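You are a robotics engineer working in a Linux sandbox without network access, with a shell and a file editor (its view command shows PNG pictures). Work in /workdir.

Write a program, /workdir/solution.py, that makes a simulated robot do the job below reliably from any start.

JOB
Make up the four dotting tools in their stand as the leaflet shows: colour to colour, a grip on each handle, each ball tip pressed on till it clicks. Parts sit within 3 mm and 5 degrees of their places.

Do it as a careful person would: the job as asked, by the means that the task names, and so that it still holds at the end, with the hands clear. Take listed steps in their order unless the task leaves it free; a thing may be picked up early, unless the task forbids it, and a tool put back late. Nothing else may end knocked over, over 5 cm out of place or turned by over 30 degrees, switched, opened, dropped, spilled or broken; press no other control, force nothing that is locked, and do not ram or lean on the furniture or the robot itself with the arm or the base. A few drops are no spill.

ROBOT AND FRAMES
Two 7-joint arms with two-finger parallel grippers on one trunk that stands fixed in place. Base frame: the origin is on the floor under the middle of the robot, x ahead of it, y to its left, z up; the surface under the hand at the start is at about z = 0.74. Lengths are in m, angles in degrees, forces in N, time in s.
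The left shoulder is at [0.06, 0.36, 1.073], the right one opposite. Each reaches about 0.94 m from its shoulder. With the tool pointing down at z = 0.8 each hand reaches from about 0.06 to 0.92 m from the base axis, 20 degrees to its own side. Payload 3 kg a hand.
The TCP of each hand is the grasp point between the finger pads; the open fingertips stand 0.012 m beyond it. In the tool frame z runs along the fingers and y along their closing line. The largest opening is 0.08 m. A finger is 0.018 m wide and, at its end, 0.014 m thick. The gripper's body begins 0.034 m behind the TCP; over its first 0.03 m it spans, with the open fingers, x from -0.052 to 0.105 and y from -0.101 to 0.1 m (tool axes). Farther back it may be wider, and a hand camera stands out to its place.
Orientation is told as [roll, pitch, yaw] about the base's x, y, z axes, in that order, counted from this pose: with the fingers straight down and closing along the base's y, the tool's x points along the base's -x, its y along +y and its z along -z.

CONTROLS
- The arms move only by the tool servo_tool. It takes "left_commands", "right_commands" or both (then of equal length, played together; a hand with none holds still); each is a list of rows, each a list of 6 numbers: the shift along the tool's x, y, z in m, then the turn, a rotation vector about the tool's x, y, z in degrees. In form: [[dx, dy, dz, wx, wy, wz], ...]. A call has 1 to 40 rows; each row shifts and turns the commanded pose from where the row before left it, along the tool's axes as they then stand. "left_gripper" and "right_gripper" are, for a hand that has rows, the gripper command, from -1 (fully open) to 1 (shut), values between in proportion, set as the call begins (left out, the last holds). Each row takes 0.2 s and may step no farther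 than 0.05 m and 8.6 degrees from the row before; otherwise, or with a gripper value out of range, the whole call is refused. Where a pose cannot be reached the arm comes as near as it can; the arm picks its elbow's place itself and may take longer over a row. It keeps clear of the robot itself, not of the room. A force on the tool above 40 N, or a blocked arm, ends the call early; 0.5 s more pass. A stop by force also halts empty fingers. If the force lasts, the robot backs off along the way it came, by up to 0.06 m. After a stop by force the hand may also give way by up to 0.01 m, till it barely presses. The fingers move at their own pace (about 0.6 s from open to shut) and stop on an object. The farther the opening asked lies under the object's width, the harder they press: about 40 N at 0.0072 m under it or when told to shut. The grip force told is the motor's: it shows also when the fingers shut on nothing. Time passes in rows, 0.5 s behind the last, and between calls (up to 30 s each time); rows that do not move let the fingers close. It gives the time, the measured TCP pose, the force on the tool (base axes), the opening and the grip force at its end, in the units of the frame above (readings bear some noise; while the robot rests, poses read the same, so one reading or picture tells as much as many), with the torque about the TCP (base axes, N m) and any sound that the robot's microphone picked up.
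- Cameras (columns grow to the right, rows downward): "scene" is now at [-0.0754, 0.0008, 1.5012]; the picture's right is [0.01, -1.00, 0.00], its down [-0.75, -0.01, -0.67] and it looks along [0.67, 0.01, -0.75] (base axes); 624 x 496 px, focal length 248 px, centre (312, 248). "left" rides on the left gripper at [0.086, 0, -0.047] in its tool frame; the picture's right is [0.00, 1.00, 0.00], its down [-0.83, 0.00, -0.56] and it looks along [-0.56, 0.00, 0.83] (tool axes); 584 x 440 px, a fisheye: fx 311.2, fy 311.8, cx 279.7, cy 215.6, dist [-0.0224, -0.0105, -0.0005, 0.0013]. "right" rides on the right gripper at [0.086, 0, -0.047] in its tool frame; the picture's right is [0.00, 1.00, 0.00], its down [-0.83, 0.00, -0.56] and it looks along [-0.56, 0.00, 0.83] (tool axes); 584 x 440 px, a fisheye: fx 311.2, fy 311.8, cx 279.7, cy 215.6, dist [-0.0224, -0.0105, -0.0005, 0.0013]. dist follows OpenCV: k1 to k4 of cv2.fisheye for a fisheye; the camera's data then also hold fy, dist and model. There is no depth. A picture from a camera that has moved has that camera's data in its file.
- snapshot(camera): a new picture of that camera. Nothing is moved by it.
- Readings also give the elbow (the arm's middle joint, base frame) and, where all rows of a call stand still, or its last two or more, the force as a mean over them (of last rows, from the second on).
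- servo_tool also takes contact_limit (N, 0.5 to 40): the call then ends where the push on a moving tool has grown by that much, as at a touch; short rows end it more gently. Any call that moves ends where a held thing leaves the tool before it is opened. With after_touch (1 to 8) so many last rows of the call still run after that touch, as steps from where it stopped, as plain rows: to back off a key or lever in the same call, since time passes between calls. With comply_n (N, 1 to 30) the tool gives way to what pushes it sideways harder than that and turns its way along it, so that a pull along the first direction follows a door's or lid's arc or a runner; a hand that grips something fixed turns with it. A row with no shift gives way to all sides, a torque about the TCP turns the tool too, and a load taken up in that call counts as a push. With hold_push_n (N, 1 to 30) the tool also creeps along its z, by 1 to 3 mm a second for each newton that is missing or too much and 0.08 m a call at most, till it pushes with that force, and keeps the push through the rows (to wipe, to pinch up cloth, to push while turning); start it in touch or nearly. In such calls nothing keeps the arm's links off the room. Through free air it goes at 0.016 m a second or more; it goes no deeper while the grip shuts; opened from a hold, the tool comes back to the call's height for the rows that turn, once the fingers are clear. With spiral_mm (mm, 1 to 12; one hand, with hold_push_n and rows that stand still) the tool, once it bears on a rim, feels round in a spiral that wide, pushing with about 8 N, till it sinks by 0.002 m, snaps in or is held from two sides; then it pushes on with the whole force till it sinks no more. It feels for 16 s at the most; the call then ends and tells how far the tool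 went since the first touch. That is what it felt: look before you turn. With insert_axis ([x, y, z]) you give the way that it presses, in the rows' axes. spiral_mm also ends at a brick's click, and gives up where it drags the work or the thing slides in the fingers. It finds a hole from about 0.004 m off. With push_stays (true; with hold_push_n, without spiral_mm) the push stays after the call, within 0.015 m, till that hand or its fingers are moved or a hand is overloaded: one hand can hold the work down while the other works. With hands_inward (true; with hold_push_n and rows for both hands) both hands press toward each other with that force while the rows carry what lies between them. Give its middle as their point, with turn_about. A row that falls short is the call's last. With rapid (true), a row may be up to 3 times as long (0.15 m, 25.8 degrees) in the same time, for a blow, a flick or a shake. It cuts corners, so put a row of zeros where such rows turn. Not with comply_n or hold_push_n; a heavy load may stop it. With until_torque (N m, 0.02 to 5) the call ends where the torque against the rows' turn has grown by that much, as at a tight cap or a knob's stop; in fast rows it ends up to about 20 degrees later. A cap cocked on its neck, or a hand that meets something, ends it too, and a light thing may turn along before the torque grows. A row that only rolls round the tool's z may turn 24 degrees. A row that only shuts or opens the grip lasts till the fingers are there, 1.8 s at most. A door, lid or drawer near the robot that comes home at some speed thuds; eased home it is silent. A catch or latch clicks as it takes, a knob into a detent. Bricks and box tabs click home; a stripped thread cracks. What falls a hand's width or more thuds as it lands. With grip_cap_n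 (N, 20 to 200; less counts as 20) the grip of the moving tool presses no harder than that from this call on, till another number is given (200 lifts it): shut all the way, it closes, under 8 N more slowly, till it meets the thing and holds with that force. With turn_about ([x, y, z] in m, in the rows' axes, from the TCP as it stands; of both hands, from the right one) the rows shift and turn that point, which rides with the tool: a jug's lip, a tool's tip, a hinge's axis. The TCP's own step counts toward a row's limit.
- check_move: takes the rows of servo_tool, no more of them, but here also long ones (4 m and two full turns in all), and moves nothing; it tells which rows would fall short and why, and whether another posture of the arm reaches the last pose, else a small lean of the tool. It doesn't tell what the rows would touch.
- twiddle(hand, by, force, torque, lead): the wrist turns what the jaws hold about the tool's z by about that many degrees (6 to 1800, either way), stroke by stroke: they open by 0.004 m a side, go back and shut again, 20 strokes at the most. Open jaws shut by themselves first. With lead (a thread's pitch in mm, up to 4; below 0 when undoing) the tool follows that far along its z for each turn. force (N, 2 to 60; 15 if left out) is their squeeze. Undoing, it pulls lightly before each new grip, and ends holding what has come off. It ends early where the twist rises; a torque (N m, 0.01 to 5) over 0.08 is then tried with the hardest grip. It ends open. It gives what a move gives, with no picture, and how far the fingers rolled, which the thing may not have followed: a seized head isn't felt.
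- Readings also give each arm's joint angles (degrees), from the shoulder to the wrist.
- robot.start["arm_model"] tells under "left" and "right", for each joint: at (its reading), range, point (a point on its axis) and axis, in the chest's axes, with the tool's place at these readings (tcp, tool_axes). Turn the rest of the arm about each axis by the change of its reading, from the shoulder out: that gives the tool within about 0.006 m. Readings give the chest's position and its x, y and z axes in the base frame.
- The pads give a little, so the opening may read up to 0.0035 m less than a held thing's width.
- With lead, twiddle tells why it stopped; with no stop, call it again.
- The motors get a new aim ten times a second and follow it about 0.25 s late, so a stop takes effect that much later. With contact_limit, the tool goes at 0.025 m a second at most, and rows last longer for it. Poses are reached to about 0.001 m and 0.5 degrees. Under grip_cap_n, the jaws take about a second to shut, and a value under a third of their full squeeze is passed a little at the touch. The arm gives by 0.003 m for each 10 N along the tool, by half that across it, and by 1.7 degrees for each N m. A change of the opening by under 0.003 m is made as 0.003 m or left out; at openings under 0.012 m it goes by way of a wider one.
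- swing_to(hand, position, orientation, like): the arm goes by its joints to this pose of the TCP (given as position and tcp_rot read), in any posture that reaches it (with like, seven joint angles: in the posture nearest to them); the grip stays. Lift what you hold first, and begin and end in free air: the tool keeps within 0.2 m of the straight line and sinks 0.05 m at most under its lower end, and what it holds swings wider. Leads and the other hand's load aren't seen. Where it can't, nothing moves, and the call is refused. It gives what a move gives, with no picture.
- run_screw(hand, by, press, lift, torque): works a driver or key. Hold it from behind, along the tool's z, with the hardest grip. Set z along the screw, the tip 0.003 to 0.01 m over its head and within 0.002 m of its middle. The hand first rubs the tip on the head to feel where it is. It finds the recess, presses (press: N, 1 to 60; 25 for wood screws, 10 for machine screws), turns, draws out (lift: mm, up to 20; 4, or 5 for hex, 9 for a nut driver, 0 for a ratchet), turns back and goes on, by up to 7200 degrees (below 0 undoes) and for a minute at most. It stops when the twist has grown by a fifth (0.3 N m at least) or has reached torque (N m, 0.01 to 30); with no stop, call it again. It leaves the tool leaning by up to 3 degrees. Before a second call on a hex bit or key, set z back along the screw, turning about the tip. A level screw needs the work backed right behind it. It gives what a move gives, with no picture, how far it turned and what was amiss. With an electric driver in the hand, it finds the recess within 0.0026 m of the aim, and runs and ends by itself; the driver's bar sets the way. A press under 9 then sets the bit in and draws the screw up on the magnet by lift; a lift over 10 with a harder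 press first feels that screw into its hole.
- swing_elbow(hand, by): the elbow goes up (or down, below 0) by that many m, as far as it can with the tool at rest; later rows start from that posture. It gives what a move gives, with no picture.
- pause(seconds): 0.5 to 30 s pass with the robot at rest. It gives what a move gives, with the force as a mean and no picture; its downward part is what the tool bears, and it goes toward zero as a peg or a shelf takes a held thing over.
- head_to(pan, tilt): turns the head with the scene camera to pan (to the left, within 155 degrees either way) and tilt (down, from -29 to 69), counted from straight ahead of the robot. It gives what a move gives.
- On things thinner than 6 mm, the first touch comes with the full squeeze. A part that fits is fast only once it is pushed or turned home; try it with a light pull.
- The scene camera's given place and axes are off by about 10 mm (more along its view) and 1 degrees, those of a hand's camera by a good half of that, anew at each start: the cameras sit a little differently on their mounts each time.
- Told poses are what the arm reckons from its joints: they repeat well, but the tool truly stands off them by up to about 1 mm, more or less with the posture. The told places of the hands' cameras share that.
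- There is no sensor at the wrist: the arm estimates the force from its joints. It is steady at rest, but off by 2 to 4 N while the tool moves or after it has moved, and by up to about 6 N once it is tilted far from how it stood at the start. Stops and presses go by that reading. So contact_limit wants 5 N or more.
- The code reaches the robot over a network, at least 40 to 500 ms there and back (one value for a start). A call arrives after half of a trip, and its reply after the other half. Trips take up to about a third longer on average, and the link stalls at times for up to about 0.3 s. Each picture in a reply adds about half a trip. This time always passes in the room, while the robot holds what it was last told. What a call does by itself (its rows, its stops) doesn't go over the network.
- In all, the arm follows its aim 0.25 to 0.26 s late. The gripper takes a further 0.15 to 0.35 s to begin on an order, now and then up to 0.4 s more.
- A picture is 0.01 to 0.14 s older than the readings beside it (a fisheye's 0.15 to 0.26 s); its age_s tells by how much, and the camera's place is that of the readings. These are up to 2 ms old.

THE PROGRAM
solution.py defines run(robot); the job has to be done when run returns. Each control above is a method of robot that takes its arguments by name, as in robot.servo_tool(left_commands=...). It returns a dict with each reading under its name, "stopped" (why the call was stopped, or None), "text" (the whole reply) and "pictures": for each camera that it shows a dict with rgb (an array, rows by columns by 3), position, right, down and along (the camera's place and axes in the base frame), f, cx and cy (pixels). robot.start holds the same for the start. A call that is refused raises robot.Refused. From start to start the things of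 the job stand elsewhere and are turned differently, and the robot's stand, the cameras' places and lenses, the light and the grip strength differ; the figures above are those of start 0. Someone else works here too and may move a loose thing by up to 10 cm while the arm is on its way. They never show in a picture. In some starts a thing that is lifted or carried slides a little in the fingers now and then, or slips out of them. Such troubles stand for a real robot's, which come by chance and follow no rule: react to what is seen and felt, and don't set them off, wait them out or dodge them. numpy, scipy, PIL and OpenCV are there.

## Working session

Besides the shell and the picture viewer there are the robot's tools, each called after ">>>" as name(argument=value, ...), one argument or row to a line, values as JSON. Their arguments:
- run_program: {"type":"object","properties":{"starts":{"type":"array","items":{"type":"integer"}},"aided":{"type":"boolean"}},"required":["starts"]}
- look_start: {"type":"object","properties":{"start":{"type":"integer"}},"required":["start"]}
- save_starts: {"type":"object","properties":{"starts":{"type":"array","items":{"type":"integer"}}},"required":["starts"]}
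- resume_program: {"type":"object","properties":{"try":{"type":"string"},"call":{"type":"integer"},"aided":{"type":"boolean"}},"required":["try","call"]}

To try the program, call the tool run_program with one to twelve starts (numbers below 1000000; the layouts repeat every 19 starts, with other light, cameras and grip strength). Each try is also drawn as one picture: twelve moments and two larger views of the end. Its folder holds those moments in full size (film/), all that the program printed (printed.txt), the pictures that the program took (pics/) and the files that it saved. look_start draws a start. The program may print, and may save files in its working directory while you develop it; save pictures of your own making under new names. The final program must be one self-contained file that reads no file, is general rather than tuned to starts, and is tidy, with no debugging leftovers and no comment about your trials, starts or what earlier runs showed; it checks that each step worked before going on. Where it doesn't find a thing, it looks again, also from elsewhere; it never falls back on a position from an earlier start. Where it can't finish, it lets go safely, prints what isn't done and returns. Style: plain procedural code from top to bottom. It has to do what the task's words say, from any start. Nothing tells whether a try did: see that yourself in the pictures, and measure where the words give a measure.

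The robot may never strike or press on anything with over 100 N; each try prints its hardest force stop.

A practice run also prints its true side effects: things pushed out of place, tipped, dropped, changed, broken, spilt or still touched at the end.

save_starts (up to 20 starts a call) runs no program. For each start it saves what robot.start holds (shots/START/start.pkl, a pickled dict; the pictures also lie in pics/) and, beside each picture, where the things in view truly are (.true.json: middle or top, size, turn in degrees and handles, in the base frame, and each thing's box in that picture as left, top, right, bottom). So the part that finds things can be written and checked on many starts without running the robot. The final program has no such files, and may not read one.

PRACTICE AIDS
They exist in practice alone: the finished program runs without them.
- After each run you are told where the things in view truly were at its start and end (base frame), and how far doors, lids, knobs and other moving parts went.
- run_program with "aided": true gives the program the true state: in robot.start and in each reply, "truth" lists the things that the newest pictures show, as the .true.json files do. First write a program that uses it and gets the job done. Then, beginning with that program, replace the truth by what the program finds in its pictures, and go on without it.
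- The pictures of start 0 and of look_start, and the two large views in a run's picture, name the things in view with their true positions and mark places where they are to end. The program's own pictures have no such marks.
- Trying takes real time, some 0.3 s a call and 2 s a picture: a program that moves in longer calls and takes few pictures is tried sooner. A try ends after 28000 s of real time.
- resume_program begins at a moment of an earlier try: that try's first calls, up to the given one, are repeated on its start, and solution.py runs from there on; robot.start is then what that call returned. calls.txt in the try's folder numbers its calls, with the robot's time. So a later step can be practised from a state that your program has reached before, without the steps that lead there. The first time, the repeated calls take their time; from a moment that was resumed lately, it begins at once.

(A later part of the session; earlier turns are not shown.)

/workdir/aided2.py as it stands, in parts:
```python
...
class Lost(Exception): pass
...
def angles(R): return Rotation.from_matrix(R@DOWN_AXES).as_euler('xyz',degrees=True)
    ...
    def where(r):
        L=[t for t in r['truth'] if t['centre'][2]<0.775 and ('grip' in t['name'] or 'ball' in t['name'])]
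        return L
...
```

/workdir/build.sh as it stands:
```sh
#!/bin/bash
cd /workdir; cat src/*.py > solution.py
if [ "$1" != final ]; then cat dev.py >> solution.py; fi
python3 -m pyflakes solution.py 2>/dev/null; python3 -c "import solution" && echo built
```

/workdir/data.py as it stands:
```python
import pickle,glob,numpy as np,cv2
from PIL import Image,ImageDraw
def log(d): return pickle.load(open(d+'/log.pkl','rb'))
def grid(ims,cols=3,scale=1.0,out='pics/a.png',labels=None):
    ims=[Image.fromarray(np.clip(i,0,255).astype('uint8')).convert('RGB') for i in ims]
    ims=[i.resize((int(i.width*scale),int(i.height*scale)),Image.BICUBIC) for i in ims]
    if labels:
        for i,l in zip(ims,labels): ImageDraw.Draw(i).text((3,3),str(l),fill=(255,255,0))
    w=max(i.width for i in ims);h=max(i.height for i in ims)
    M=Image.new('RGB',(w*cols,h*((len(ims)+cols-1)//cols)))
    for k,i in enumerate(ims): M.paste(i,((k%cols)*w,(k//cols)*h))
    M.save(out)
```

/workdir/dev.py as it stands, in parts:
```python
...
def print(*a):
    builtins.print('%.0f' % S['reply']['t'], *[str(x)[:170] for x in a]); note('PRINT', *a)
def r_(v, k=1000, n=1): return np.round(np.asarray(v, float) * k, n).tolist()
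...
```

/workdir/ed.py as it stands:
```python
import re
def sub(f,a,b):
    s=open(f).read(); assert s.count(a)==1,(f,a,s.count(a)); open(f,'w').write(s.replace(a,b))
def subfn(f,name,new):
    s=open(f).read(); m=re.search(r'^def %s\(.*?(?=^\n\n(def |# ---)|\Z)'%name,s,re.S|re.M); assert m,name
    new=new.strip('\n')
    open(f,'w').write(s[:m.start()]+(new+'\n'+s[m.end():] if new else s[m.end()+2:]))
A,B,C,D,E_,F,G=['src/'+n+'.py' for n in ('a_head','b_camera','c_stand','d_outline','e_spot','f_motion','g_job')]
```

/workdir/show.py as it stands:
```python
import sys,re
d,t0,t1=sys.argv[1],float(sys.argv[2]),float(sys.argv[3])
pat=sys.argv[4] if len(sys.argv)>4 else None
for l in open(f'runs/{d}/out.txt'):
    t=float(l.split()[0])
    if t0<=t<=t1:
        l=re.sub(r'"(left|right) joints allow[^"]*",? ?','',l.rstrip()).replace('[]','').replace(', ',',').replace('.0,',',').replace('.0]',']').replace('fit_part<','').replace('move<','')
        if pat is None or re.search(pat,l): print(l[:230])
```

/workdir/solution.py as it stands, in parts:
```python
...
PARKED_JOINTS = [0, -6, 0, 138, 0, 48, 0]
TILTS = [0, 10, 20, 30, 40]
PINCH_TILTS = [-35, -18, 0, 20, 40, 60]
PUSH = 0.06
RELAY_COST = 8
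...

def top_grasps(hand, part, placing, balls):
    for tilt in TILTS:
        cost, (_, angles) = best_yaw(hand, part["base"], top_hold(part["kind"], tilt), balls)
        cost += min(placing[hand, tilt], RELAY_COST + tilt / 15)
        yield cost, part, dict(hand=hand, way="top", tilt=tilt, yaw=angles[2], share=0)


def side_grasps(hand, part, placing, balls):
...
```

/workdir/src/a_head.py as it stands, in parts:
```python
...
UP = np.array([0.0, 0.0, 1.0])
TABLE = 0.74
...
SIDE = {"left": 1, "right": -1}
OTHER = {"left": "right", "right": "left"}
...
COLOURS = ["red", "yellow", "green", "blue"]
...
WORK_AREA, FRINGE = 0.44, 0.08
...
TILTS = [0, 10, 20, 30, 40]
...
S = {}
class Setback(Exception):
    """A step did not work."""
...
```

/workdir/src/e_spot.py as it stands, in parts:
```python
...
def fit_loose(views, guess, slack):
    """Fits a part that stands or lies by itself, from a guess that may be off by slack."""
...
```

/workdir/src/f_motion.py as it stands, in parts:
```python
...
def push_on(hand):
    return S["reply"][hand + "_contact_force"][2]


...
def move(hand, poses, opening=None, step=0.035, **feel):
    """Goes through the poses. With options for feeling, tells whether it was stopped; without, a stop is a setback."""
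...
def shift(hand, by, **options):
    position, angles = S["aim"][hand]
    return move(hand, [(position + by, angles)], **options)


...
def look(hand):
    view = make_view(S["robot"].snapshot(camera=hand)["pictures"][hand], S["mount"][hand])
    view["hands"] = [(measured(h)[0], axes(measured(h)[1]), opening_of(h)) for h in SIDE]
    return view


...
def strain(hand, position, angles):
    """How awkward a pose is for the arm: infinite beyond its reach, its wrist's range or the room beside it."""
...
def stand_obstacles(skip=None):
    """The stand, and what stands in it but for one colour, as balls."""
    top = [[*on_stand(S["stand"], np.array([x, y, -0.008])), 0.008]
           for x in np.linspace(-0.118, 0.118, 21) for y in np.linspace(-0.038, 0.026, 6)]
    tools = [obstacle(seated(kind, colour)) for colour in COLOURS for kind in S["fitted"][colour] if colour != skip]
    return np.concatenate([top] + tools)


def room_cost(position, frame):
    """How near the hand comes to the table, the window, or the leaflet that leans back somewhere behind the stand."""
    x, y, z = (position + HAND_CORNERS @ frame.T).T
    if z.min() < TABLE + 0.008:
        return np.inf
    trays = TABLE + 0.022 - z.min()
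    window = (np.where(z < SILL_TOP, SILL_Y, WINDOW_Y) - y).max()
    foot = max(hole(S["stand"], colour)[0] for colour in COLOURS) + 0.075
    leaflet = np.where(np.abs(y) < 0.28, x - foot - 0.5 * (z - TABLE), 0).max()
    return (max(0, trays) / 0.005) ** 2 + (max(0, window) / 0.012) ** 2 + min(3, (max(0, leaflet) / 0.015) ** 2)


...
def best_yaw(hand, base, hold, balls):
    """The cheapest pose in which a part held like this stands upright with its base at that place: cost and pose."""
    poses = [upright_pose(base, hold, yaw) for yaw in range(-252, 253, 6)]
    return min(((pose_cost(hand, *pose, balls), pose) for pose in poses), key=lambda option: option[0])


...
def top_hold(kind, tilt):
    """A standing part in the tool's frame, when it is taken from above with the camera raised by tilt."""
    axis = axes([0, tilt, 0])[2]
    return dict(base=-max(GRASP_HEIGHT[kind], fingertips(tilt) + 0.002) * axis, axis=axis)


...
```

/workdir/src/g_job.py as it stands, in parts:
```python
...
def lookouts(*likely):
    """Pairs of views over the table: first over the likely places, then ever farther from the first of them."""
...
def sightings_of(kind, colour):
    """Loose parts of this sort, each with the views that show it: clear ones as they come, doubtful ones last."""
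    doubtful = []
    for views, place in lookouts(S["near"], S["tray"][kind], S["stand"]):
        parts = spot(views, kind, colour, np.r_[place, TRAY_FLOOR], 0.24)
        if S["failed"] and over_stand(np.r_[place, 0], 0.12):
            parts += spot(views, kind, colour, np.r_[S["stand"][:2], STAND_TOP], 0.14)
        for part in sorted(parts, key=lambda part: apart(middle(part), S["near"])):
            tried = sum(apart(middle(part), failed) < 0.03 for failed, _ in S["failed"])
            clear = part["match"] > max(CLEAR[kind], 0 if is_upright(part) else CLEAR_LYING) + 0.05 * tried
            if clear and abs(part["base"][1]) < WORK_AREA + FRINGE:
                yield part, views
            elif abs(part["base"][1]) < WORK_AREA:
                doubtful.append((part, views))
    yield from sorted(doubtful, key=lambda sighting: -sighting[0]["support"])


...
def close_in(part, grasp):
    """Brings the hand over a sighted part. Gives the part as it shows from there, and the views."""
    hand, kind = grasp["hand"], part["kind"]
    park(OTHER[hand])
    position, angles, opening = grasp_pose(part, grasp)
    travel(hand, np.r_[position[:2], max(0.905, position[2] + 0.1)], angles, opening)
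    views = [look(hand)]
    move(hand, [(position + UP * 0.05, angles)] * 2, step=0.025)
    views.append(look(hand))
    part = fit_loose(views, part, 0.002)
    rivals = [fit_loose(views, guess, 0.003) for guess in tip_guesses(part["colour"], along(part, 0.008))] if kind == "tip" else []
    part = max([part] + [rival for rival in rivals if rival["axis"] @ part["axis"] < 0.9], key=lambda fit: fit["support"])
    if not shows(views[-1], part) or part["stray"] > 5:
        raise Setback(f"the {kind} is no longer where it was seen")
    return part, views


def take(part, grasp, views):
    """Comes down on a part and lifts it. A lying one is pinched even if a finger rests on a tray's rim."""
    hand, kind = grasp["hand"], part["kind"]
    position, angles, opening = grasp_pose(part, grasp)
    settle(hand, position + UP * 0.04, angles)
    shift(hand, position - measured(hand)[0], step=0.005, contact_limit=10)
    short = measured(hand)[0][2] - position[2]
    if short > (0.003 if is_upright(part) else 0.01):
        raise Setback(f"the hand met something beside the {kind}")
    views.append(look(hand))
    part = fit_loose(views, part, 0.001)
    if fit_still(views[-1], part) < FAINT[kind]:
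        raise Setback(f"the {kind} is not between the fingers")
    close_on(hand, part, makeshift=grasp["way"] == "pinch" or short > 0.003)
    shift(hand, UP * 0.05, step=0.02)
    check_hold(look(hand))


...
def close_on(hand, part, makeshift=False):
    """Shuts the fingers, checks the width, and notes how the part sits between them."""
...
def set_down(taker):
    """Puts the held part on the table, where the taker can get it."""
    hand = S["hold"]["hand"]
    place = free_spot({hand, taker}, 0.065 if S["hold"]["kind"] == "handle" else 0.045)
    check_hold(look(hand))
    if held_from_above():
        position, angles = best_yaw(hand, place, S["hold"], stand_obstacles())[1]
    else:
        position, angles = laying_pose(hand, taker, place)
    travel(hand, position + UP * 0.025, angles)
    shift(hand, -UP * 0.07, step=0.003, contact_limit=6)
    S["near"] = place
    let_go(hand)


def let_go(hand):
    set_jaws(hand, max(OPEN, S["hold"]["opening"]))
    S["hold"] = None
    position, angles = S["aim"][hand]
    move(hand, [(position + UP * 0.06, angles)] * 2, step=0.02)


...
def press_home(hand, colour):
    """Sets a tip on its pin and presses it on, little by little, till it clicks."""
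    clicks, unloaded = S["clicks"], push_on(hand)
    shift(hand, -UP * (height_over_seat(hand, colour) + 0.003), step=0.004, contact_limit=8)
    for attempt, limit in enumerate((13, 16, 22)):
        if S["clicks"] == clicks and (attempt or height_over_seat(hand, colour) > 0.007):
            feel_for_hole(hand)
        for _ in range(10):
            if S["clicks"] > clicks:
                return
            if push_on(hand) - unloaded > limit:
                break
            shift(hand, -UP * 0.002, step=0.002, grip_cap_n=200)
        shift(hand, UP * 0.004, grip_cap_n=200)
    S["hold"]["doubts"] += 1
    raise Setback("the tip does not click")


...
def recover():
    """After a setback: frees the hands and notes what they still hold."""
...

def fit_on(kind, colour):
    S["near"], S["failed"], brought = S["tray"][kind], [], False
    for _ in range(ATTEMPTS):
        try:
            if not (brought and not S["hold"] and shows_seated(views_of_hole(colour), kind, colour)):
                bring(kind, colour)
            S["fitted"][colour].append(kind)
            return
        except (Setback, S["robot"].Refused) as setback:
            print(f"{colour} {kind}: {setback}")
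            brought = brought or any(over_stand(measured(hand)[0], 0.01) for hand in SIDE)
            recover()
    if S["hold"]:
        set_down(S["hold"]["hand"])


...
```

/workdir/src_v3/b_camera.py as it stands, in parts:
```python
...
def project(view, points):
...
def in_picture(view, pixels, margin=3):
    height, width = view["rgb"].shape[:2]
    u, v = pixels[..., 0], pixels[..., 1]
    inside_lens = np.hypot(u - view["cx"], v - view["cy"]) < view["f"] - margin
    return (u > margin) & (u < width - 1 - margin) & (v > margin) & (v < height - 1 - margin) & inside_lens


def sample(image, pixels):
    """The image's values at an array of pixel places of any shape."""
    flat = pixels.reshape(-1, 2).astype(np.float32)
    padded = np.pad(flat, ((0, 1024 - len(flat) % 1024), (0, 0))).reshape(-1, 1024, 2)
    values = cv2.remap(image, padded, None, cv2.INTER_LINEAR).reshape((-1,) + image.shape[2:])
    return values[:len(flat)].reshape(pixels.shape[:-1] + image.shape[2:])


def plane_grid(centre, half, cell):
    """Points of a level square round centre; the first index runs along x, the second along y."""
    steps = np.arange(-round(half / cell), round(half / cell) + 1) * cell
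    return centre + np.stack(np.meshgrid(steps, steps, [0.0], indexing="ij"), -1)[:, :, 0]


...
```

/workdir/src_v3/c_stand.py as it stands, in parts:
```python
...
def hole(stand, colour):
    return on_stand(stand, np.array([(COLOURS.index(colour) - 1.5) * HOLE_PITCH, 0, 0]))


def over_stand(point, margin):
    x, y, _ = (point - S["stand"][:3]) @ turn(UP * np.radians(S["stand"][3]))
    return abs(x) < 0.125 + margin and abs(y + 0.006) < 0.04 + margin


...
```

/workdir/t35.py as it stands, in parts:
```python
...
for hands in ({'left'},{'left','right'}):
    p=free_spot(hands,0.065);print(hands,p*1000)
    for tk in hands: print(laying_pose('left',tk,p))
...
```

View /workdir/pics/a.png

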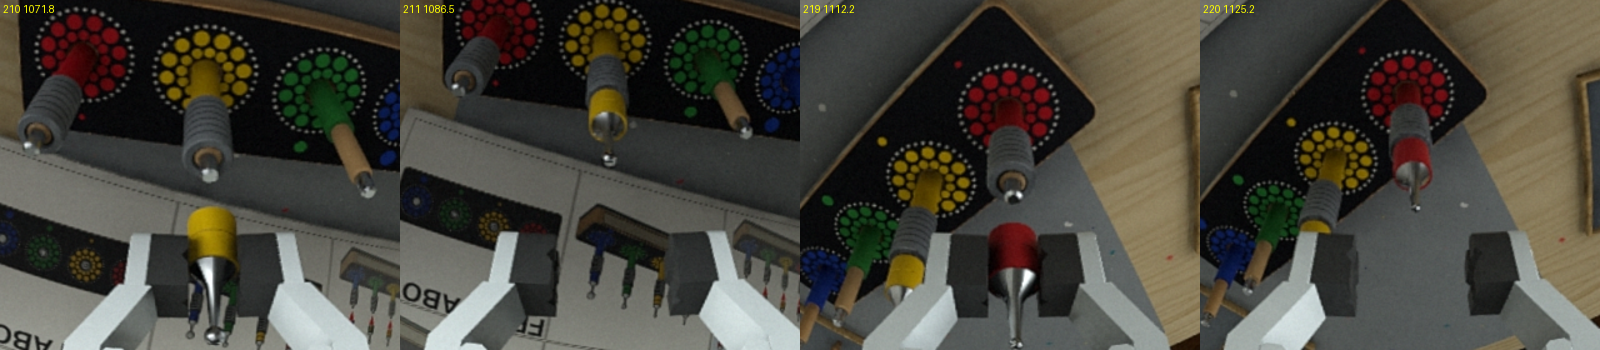

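```bash
cd /workdir; grep -c "feel_for_hole<press_home" runs/0*/out.txt | grep -v ":0"; grep -H "feel_for_hole<press_home" runs/0*/out.txt | sed -E 's/j\[[^]]*\]//; s/"(left|right) joints allow[^"]*",? ?//' | cut -c1-260; echo; grep -h "press_home.*heard: snap" runs/01[13]*/out.txt | sed -E 's/.* F\[[^,]*, [^,]*, ([^]]*)\].*/\1/' | sort -n | tr '\n' ' '
```

```text
runs/011_start10/out.txt:1
runs/011_start11/out.txt:1
runs/011_start12/out.txt:1
runs/012_start6/out.txt:1
runs/013_start101/out.txt:2
runs/013_start104/out.txt:1
runs/013_start108/out.txt:3
runs/013_start111/out.txt:1
runs/013_start99/out.txt:1
runs/017_start1/out.txt:1
runs/018_start2/out.txt:1
runs/018_start4/out.txt:3
runs/020_start13/out.txt:1
runs/020_start17/out.txt:1
runs/011_start10/out.txt: 437.1   servo r [778.4, -33.4, 860.7] [0.0, 0.0, 24.2]  F[-4.6, 3.0, 5.1] w13.3 move<feel_for_hole<press_home<seat ['the right tool went since the first touch: [0.0056, -0.0017, -0.0051]']
runs/011_start11/out.txt: 512.3   servo r [711.2, -49.4, 856.0] [0.0, -0.1, 23.8]  F[0.9, -0.7, 1.0] w13.2 move<feel_for_hole<press_home<seat ['the right tool went since the first touch: [0.0026, -0.0014, -0.0056]', 'heard: snap', 'stopped in row 3 (right hand
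runs/011_start12/out.txt: 567.3   servo r [536.1, 56.0, 857.8] [0.0, -0.2, 30.3]  F[-1.8, 0.3, -0.1] w13.1 move<feel_for_hole<press_home<seat ['the right tool went since the first touch: [0.001, -0.0035, -0.0047]', 'heard: snap', 'hardest press of base, trunk 
runs/012_start6/out.txt: 550.8   servo r [664.6, -113.4, 857.5] [-0.1, -0.8, 35.9]  F[-0.8, 1.2, 1.5] w12.9 move<feel_for_hole<press_home<seat ['the right tool went since the first touch: [0.0011, 0.003, -0.0053]', 'heard: snap', 'stopped in row 3 (right hand)
runs/013_start101/out.txt: 434.8   servo r [672.8, 65.0, 858.4] [-0.1, -0.1, 36.0]  F[-0.2, -2.2, -0.2] w12.9 move<feel_for_hole<press_home<seat ['the right tool went since the first touch: [0.0045, 0.0018, -0.0053]', 'heard: snap', 'stopped in row 3 (right ha
runs/013_start101/out.txt: 553.8   servo r [665.6, -114.0, 858.9] [-0.1, 0.6, 30.2]  F[-0.6, -1.9, 1.6] w12.9 move<feel_for_hole<press_home<seat ['the right tool went since the first touch: [0.0008, 0.0035, -0.0044]', 'heard: snap', 'stopped in row 3 (right ha
runs/013_start104/out.txt: 964.8   servo r [810.8, 38.9, 860.4] [0.0, 20.5, -162.2]  F[1.7, -0.6, -1.0] w13.2 move<feel_for_hole<press_home<seat ['the right tool went since the first touch: [-0.0038, -0.0011, -0.0039]', 'heard: snap', 'stopped in row 3 (right 
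runs/013_start108/out.txt: 613.7   servo r [791.3, -54.3, 866.9] [-0.2, 10.1, 149.5]  F[0.8, -1.3, 7.5] w12.9 move<feel_for_hole<press_home<seat ['the right tool went since the first touch: [0.0004, 0.0008, -0.0001]']
runs/013_start108/out.txt: 634.6   servo r [792.1, -53.2, 865.1] [-0.2, 10.4, 149.6]  F[2.1, -2.0, 9.8] w12.9 move<feel_for_hole<press_home<seat ['the right tool went since the first touch: [0.0009, 0.0008, 0.0]']
runs/013_start108/out.txt: 657.8   servo r [793.2, -53.1, 860.3] [0.0, 10.6, 149.7]  F[0.3, -1.1, 10.3] w12.9 move<feel_for_hole<press_home<seat ['the right tool went since the first touch: [0.0008, -0.0002, -0.0001]']
runs/013_start111/out.txt: 537.2   servo r [714.8, -44.8, 857.8] [0.0, 0.3, 23.8]  F[-1.8, 0.7, -2.9] w13.2 move<feel_for_hole<press_home<seat ['the right tool went since the first touch: [-0.0029, -0.0028, -0.0057]', 'heard: snap', 'stopped in row 3 (right ha
runs/013_start99/out.txt: 587.5   servo r [754.7, -105.5, 857.6] [0.2, 0.3, 48.2]  F[-0.5, -0.4, 1.8] w13.3 move<feel_for_hole<press_home<seat ['the right tool went since the first touch: [0.0013, 0.0018, -0.0056]', 'heard: snap', 'stopped in row 3 (right hand
runs/017_start1/out.txt:1384.9   servo l [664.7, 89.0, 864.3] [-0.3, 2.2, -23.9]  F[-1.7, -1.5, 1.2] w13.0 move<feel_for_hole<press_home<seat ['the left tool went since the first touch: [0.0015, 0.0025, -0.0041]', 'heard: snap', 'stopped in row 3 (left hand): 
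runs/018_start2/out.txt:1035.0   servo l [571.6, -72.5, 862.7] [0.0, 0.7, -42.0]  F[-1.4, 0.4, 0.6] w12.9 move<feel_for_hole<press_home<seat ['the left tool went since the first touch: [0.0018, -0.0023, -0.0049]', 'heard: snap', 'stopped in row 3 (left hand): 
runs/018_start4/out.txt: 853.0   servo l [744.0, -46.7, 874.8] [-0.1, -10.9, -31.2]  F[0.9, -1.0, 8.1] w12.5 move<feel_for_hole<press_home<seat ['the left tool went since the first touch: [0.0011, 0.0005, 0.0]']
runs/018_start4/out.txt: 875.1   servo l [745.2, -47.2, 874.9] [0.2, -10.9, -30.1]  F[1.7, 0.3, 7.0] w12.5 move<feel_for_hole<press_home<seat ['the left tool went since the first touch: [0.0003, 0.0006, 0.0001]']
runs/018_start4/out.txt: 898.8   servo l [746.4, -48.9, 874.8] [0.1, -11.0, -30.0]  F[1.7, -0.8, 9.1] w12.5 move<feel_for_hole<press_home<seat ['the left tool went since the first touch: [0.001, -0.001, 0.0001]']
runs/020_start13/out.txt:1083.5   servo r [792.2, -53.6, 865.1] [0.0, 1.4, 24.0]  F[-0.2, -0.5, -0.2] w12.8 move<feel_for_hole<press_home<seat ['the right tool went since the first touch: [0.0024, 0.0017, -0.0034]', 'heard: snap', 'stopped in row 3 (right hand
runs/020_start17/out.txt:1302.9   servo r [672.8, -41.4, 862.9] [0.1, 2.8, 29.9]  F[-2.0, 1.8, 0.0] w13.1 move<feel_for_hole<press_home<seat ['the right tool went since the first touch: [-0.0037, 0.0017, -0.0041]', 'heard: snap', 'stopped in row 3 (right hand)

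-2.9 -1.0 -0.2 -0.1 1.0 1.6 1.8 3.9 5.2 6.0 6.0 6.2 6.3 6.4 6.5 6.5 6.7 6.7 6.8 6.8 6.8 6.8 6.9 6.9 7.0 7.0 7.0 7.1 7.1 7.1 7.3 7.3 7.4 7.4 7.4 7.4 7.5 7.5 7.5 7.6 7.6 7.7 7.7 7.9 7.9 7.9 7.9 8.0 8.0 8.1 8.1 8.2 8.2 8.2 8.3 8.3 8.5 8.5 8.6 8.6 8.7 8.7 8.8 8.9 8.9 9.1 9.1 9.3 9.4 9.4 9.4 9.4 9.5 9.5 9.5 9.6 9.8 10.0 10.0 10.2 10.2 10.2 10.4 10.6 10.8 10.8 11.2 11.3 13.0 
```

```bash
cd /workdir; cat > e3.py <<'E'
from ed import *
sub(F,'''def room_cost(position, frame):
    """How near the hand comes to the table, the window, or the leaflet that leans back somewhere behind the stand."""
''','''def leaflet_foot():
    """The least x at which the leaflet may begin. It leans back from there."""
    return max(hole(S["stand"], colour)[0] for colour in COLOURS) + 0.075


def room_cost(position, frame):
    """How near the hand comes to the table, the window or the leaflet."""
''')
sub(F,'''    foot = max(hole(S["stand"], colour)[0] for colour in COLOURS) + 0.075
    leaflet = np.where(np.abs(y) < 0.28, x - foot - 0.5 * (z - TABLE), 0).max()
''','''    leaflet = np.where(np.abs(y) < 0.28, x - leaflet_foot() - 0.5 * (z - TABLE), 0).max()
''')
sub(G,'''            elif abs(part["base"][1]) < WORK_AREA:
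''','''            elif abs(part["base"][1]) < WORK_AREA and part["base"][0] < leaflet_foot():
''')
sub(G,'''    move(hand, [(position + UP * 0.05, angles)] * 2, step=0.025)
    views.append(look(hand))
    part = fit_loose(views, part, 0.002)
''','''    wary = dict(contact_limit=12) if S["failed"] else {}
    if move(hand, [(position + UP * 0.05, angles)] * 2, step=0.025, **wary):
        raise Setback(f"the hand met something over the {kind}")
    views.append(look(hand))
    part = fit_loose(views, part, 0.002)
''')
sub(G,'''    close_on(hand, part, makeshift=grasp["way"] == "pinch" or short > 0.003)
''','''    close_on(hand, part, makeshift=grasp["way"] == "pinch" or short > 0.003 or 0.25 < abs(part["axis"][2]) < 0.7)
''')
subfn(G,'free_spot','''
def free_spot(hand, half):
    """A bare patch of the table near the stand that this hand reaches, and if possible the other one too."""
    for views, place in lookouts(np.array([S["stand"][0] - 0.06, 0.0])):
        options = []
        for x, y in itertools.product(np.arange(-0.24, 0.03, 0.02) + S["stand"][0], np.arange(-0.24, 0.25, 0.02)):
            centre = np.array([x, y, TABLE])
            cost = strain(hand, centre + UP * 0.02, [0, 0, 0]) + min(12, strain(OTHER[hand], centre + UP * 0.02, [0, 0, 0]))
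            if cost < np.inf and x > 0.48 and not over_stand(centre, 0.075):
                for view in views:
                    pixels = project(view, plane_grid(centre, half, 0.002))
                    patch = cv2.medianBlur(np.log(sample(view["rgb"], pixels) + 8), 5)
                    edges = cv2.morphologyEx(patch, cv2.MORPH_GRADIENT, np.ones((3, 3))).max(2) > 0.12
                    cost += 50 * (edges | ~in_picture(view, pixels)).mean()
                options.append((cost, x, y))
        if options:
            return np.r_[min(options)[1:], TABLE]
    raise Setback("there is no free spot on the table")
''')
sub(G,'free_spot({hand, taker}, 0.065','free_spot(hand, 0.065')
sub(G,'''    shift(hand, -UP * 0.07, step=0.003, contact_limit=6)
    S["near"] = place
''','''    if not shift(hand, -UP * 0.019, step=0.003, contact_limit=6):
        shift(hand, -UP * 0.04, step=0.001, contact_limit=6)
    S["near"] = place
''')
sub(G,'''            if S["clicks"] > clicks:
                return
            if push_on(hand) - unloaded > limit:
                break
            shift(hand, -UP * 0.002, step=0.002, grip_cap_n=200)
        shift''','''            if push_on(hand) - unloaded > (5 if S["clicks"] > clicks else limit):
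                break
            shift(hand, -UP * 0.002, step=0.002, grip_cap_n=200)
        if S["clicks"] > clicks:
            return
        shift''')
sub(G,'''def fit_on(kind, colour):''','''def abandon(hand):
    """Puts down a part that cannot be seated: on a free spot, or else right under the parked hand."""
    try:
        set_down(hand)
    except (Setback, S["robot"].Refused):
        recover()
    if S["hold"]:
        shift(hand, -UP * 0.3, step=0.002, contact_limit=6)
        let_go(hand)


def fit_on(kind, colour):''')
sub(G,'''        set_down(S["hold"]["hand"])
''','''        abandon(S["hold"]["hand"])
''')
E
python3 e3.py; python3 show.py 020_start11 417 780 'PRINT|CHOOSE|CLOSE_IN|=====|SPOT grip grey \[|take' | cut -c1-220 | head -50; python3 - <<'E'
from lib import *
L=log('runs/020_start11')
for e in L:
    if 460<e['t']<470 or 598<e['t']<606: print(e['t'],e['tag'][:30],e['stand'],[(x['centre'],x['tilt']) for x in e['truth'] if 'grip' in x['name'] and 'tray' not in x['name']])
E
```

```text
 417.8 PRINT green grip: DROP
 449.3 SPOT grip grey [([571,-366,758],(0.65),True_),([590,-319,758],(0.65),True_),([849,-61,759],(0.5),True_)]
 449.3 SPOT grip grey [([849,-61,759],(0.5),True_)]
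 449.3 CHOOSE_GRASP (6.8,'right top 30.0 186.0 0.0','grip grey base[848.6,-61.1,744.3] axis[-0,-0,57.3] m=0.50 s=0.5')
 466.0 CLOSE_IN grip grey base[849.9,-57.8,740.4] axis[0.1,-0,57.3] m=0.41 s=2.2
 467.2   servo r [849.9,-57.6,801.9] [0,29.8,-173.9] j[10,68,18,61,-45,28,-138] F[0.6,1.5,1.5] w30.0 settle<take<take 
 469.5   servo r [853.2,-55.7,771.5] [-0.2,30.5,-174] j[11,74,16,56,-45,26,-138] F[1.2,1.2,1.2] w30.0 shift<take<take ['the right forearm leant on something,up to 25 N']
 469.5 PRINT green grip: the hand met something beside the grip
 498.8 SPOT grip grey [([850,-58,757],(0.52),True_)]
 504.3 SPOT grip grey [([571,-366,759],(0.7),True_),([590,-319,759],(0.63),True_),([849,-60,758],(0.5),True_)]
 504.3 SPOT grip grey [([571,-366,759],(0.7),True_),([590,-319,759],(0.63),True_)]
 504.3 CHOOSE_GRASP (0.7,'right top 0.0 54.0 0.0','grip grey base[590.4,-319.3,744.5] axis[-0,-0,57.3] m=0.63 s=0.4')
 511.3 CLOSE_IN grip grey base[590,-319.6,745.8] axis[-0.1,-0,57.3] m=0.59 s=0.5
 512.3   servo r [589.7,-319.4,806.3] [0.1,0.2,54.2] j[-5,25,9,130,-9,26,-44] F[0.7,0,0.8] w30.0 settle<take<take 
 514.4   servo r [590.3,-319,767.1] [0.1,0.2,54.2] j[-4,31,7,129,-10,21,-42] F[1.8,0.4,1.3] w30.0 shift<take<take 
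 514.4 PIC 111 right take<take<pick_up<bring
 514.4 FIT fit_loose<take<take n3 grip grey base[589.6,-319.6,746.3] axis[-0.1,-0.1,57.3] m=0.50 s=0.5 d[-0.5,-0.1,0.5]
 514.4 FIT fit_still<take<take n1 grip grey base[589.3,-319.4,746.2] axis[-0.1,-0.1,57.3] m=0.61 s=0.8 d[-0.2,0.2,-0]
 516.2   servo r [590.2,-319.1,767.2] [0.1,0.2,54.1] j[-4,31,7,129,-10,21,-42] F[1.9,0.5,1.2] w17.0 set_jaws<close_on<take 
 517.4   servo r [590.3,-319.1,817] [0.1,0.2,54.1] j[-6,23,9,130,-8,27,-44] F[2.2,-0.6,-0.9] w17.0 shift<take<take 
 517.4 PIC 112 right take<take<pick_up<bring
 532.5 ===== grip yellow
 538.7 SPOT grip grey [([571,-366,758],(0.72),True_),([850,-60,758],(0.47),True_)]
 538.7 SPOT grip grey [([571,-366,758],(0.72),True_)]
 538.7 CHOOSE_GRASP (0,'right top 0.0 0.0 0.0','grip grey base[571.5,-365.5,743.5] axis[-0,0,57.3] m=0.72 s=0.1')
 545.3 CLOSE_IN grip grey base[571.4,-365.5,744.5] axis[-0,0,57.3] m=0.58 s=0.3
 546.2   servo r [571.6,-365.7,805] [-0.1,0.2,0.2] j[-1,23,0,134,-1,23,-0] F[1.6,-0.4,0.5] w30.0 settle<take<take 
 548.4   servo r [571.6,-365.7,765.3] [-0.1,0.2,0.2] j[-1,29,0,133,-1,19,-0] F[2.5,0.1,0.8] w30.0 shift<take<take 
 548.4 PIC 120 right take<take<pick_up<bring
 548.4 FIT fit_loose<take<take n3 grip grey base[570.8,-365.3,745.3] axis[-0.1,0,57.3] m=0.57 s=0.7 d[-0.6,0.1,0.9]
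 548.4 FIT fit_still<take<take n1 grip grey base[570.8,-365.2,745.4] axis[-0.1,0.1,57.3] m=0.66 s=0.3 d[0,0.1,0.1]
 550.2   servo r [571.6,-365.7,765.5] [-0.1,0.2,0.2] j[-1,29,0,133,-1,19,-0] F[2.4,0.2,0.8] w17.0 set_jaws<close_on<take 
 551.3   servo r [571,-365.7,815.4] [-0.1,0.2,0.2] j[-1,21,0,135,-1,25,-0] F[1.6,-0.7,-1.3] w17.0 shift<take<take 
 551.3 PIC 121 right take<take<pick_up<bring
 558.9 PRINT yellow grip: DROP
 580.2 SPOT grip grey [([632,-71,753],(0.57),True_),([849,-59,759],(0.5),True_)]
 580.2 SPOT grip grey [([632,-71,754],(0.57),True_)]
 580.2 CHOOSE_GRASP (inf,'left top 0.0 -252.0 0.0','grip grey base[631.7,-71.2,739.1] axis[-0,-0,57.3] m=0.57 s=1.3')
 580.2 SPOT grip grey [([849,-59,758],(0.51),True_)]
 580.2 CHOOSE_GRASP (7,'right top 30.0 186.0 0.0','grip grey base[848.9,-58.8,744.2] axis[-0,-0,57.3] m=0.50 s=0.2')
 602.2 CLOSE_IN grip grey base[849.5,-57.5,740.8] axis[0,-0.1,57.3] m=0.47 s=1.3
 603.3   servo r [849.6,-57.6,801.9] [0.2,29.9,-173.7] j[7,70,23,60,-52,30,-135] F[-0.9,0.5,1] w30.0 settle<take<take 
 605.8   servo r [853.3,-56.3,772.2] [-0.1,30.7,-173.9] j[8,75,22,55,-52,28,-136] F[1,0.8,0.9] w30.0 shift<take<take ['the right forearm leant on something,up to 27 N']
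 605.8 PRINT yellow grip: the hand met something beside the grip
 631.1 SPOT grip grey [([632,-71,754],(0.63),True_),([850,-59,758],(0.48),True_)]
 631.1 SPOT grip grey [([632,-71,754],(0.63),True_)]
 631.1 CHOOSE_GRASP (inf,'left top 0.0 -252.0 0.0','grip grey base[632.1,-71.4,739.6] axis[0,0,57.3] m=0.63 s=1.1')
 638.8 SPOT grip grey [([632,-72,756],(0.59),True_),([850,-60,758],(0.51),True_)]
 638.8 SPOT grip grey [([632,-72,756],(0.59),True_)]
 638.8 CHOOSE_GRASP (inf,'left top 0.0 -252.0 0.0','grip grey base[632.2,-72.4,741.9] axis[-0,-0,57.3] m=0.59 s=0.7')
464.3 close_in<g<pick_up<bring [ 0.73 -0.02  0.78 56.61] [([0.851, -0.059, 0.755], 180), ([0.776, 0.052, 0.827], 0), ([0.59, -0.32, 0.76], 0), ([0.571, -0.367, 0.76], 0)]
466.0 close_in<g<pick_up<bring [ 0.73 -0.02  0.78 56.61] [([0.851, -0.059, 0.755], 180), ([0.776, 0.052, 0.827], 0), ([0.59, -0.32, 0.76], 0), ([0.571, -0.367, 0.76], 0)]
600.5 close_in<g<pick_up<bring [ 0.73 -0.02  0.78 56.54] [([0.851, -0.059, 0.755], 180), ([0.776, 0.052, 0.827], 0), ([0.743, 0.001, 0.827], 0), ([0.632, -0.073, 0.755], 180)]
602.2 close_in<g<pick_up<bring [ 0.73 -0.02  0.78 56.54] [([0.851, -0.059, 0.755], 180), ([0.776, 0.052, 0.827], 0), ([0.743, 0.001, 0.827], 0), ([0.632, -0.073, 0.755], 180)]
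```

```bash
cd /workdir; cat > t38.py <<'E'
from lib import *
L=log('runs/020_start11');e=[e for e in L if e['t']<=640][-1]
S.update(stand=e['stand'],fitted=e['fitted'],failed=[])
B=stand_obstacles();print([hole(S['stand'],c) for c in COLOURS])
for hand in SIDE:
  for tilt in (-50,-35,-18,0,20,40,50):
    print(hand,tilt,best_yaw(hand,np.array([0.632,-0.073,0.741]),top_hold('grip',tilt),B))
# share of standing places round the stand that can be taken
rng=np.random.default_rng(0)
n=a=b=0
for _ in range(400):
    p=np.r_[S['stand'][:2]+rng.uniform(-0.17,0.17,2),0.74]
    if over_stand(p,0.009) or not over_stand(p,0.06): continue
    n+=1
    a+=min(best_yaw(h,p,top_hold('grip',t),B)[0] for h in SIDE for t in TILTS)<np.inf
    b+=min(best_yaw(h,p,top_hold('grip',t),B)[0] for h in SIDE for t in TILTS+[-35,-18,50])<np.inf
    if n>=50: break
print(n,a,b)
E
python3 t38.py
```

```text
[array([ 0.68, -0.1 ,  0.78]), array([ 0.71, -0.05,  0.78]), array([0.74, 0.  , 0.78]), array([0.78, 0.05, 0.78])]
left -50 (inf, (array([ 0.63, -0.07,  0.76]), array([   0.,  -50., -252.])))
left -35 (inf, (array([ 0.63, -0.07,  0.76]), array([   0.,  -35., -252.])))
left -18 (np.float64(1.18860730089087), (array([ 0.63, -0.07,  0.76]), array([  0., -18., -30.])))
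left 0 (inf, (array([ 0.63, -0.07,  0.76]), array([   0.,   -0., -252.])))
left 20 (inf, (array([ 0.63, -0.07,  0.76]), array([   0.,   20., -252.])))
left 40 (inf, (array([ 0.63, -0.07,  0.76]), array([   0.,   40., -252.])))
left 50 (np.float64(7.431137354005397), (array([ 0.63, -0.07,  0.76]), array([   0.,   50., -216.])))
right -50 (inf, (array([ 0.63, -0.07,  0.76]), array([   0.,  -50., -252.])))
right -35 (inf, (array([ 0.63, -0.07,  0.76]), array([   0.,  -35., -252.])))
right -18 (np.float64(2.8821156883527763), (array([ 0.63, -0.07,  0.76]), array([  0., -18., -30.])))
right 0 (inf, (array([ 0.63, -0.07,  0.76]), array([   0.,   -0., -252.])))
right 20 (inf, (array([ 0.63, -0.07,  0.76]), array([   0.,   20., -252.])))
right 40 (inf, (array([ 0.63, -0.07,  0.76]), array([   0.,   40., -252.])))
right 50 (np.float64(7.579677904917162), (array([ 0.63, -0.07,  0.76]), array([  0.,  50., 144.])))
50 28 31
```

```bash
cd /workdir; cat > e4.py <<'E'
from ed import *
subfn(G,'top_grasps','''
def top_grasps(hand, part, placing, balls):
    for tilt in TILTS + BACK_TILTS:
        cost, (_, angles) = best_yaw(hand, part["base"], top_hold(part["kind"], tilt), balls)
        cost += min(placing.get((hand, tilt), np.inf), RELAY_COST + abs(tilt) / 15 + 2 * (tilt < 0))
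        yield cost, part, dict(hand=hand, way="top", tilt=tilt, yaw=angles[2], share=0)
''')
sub(A,'''TILTS = [0, 10, 20, 30, 40]
''','''TILTS = [0, 10, 20, 30, 40]
BACK_TILTS = [-10, -20]
''')
E
python3 e4.py; cp -r src src_v4; ./build.sh; python3 -c "import ast;ast.parse(open('solution.py').read())"; python3 - <<'E'
used=[0,1,2,3,4,5,6,7,8,9,10,11,12,13,14,16,17,1007,2008,30010,40011,50012,600014,700015,800018,15,18,19,20,21,36,95,98,99,100,101,102,103,104,105,107,108,111]
print([(s,s%19) for s in range(190,209)])
E
```

```text
built
[(190, 0), (191, 1), (192, 2), (193, 3), (194, 4), (195, 5), (196, 6), (197, 7), (198, 8), (199, 9), (200, 10), (201, 11), (202, 12), (203, 13), (204, 14), (205, 15), (206, 16), (207, 17), (208, 18)]
```

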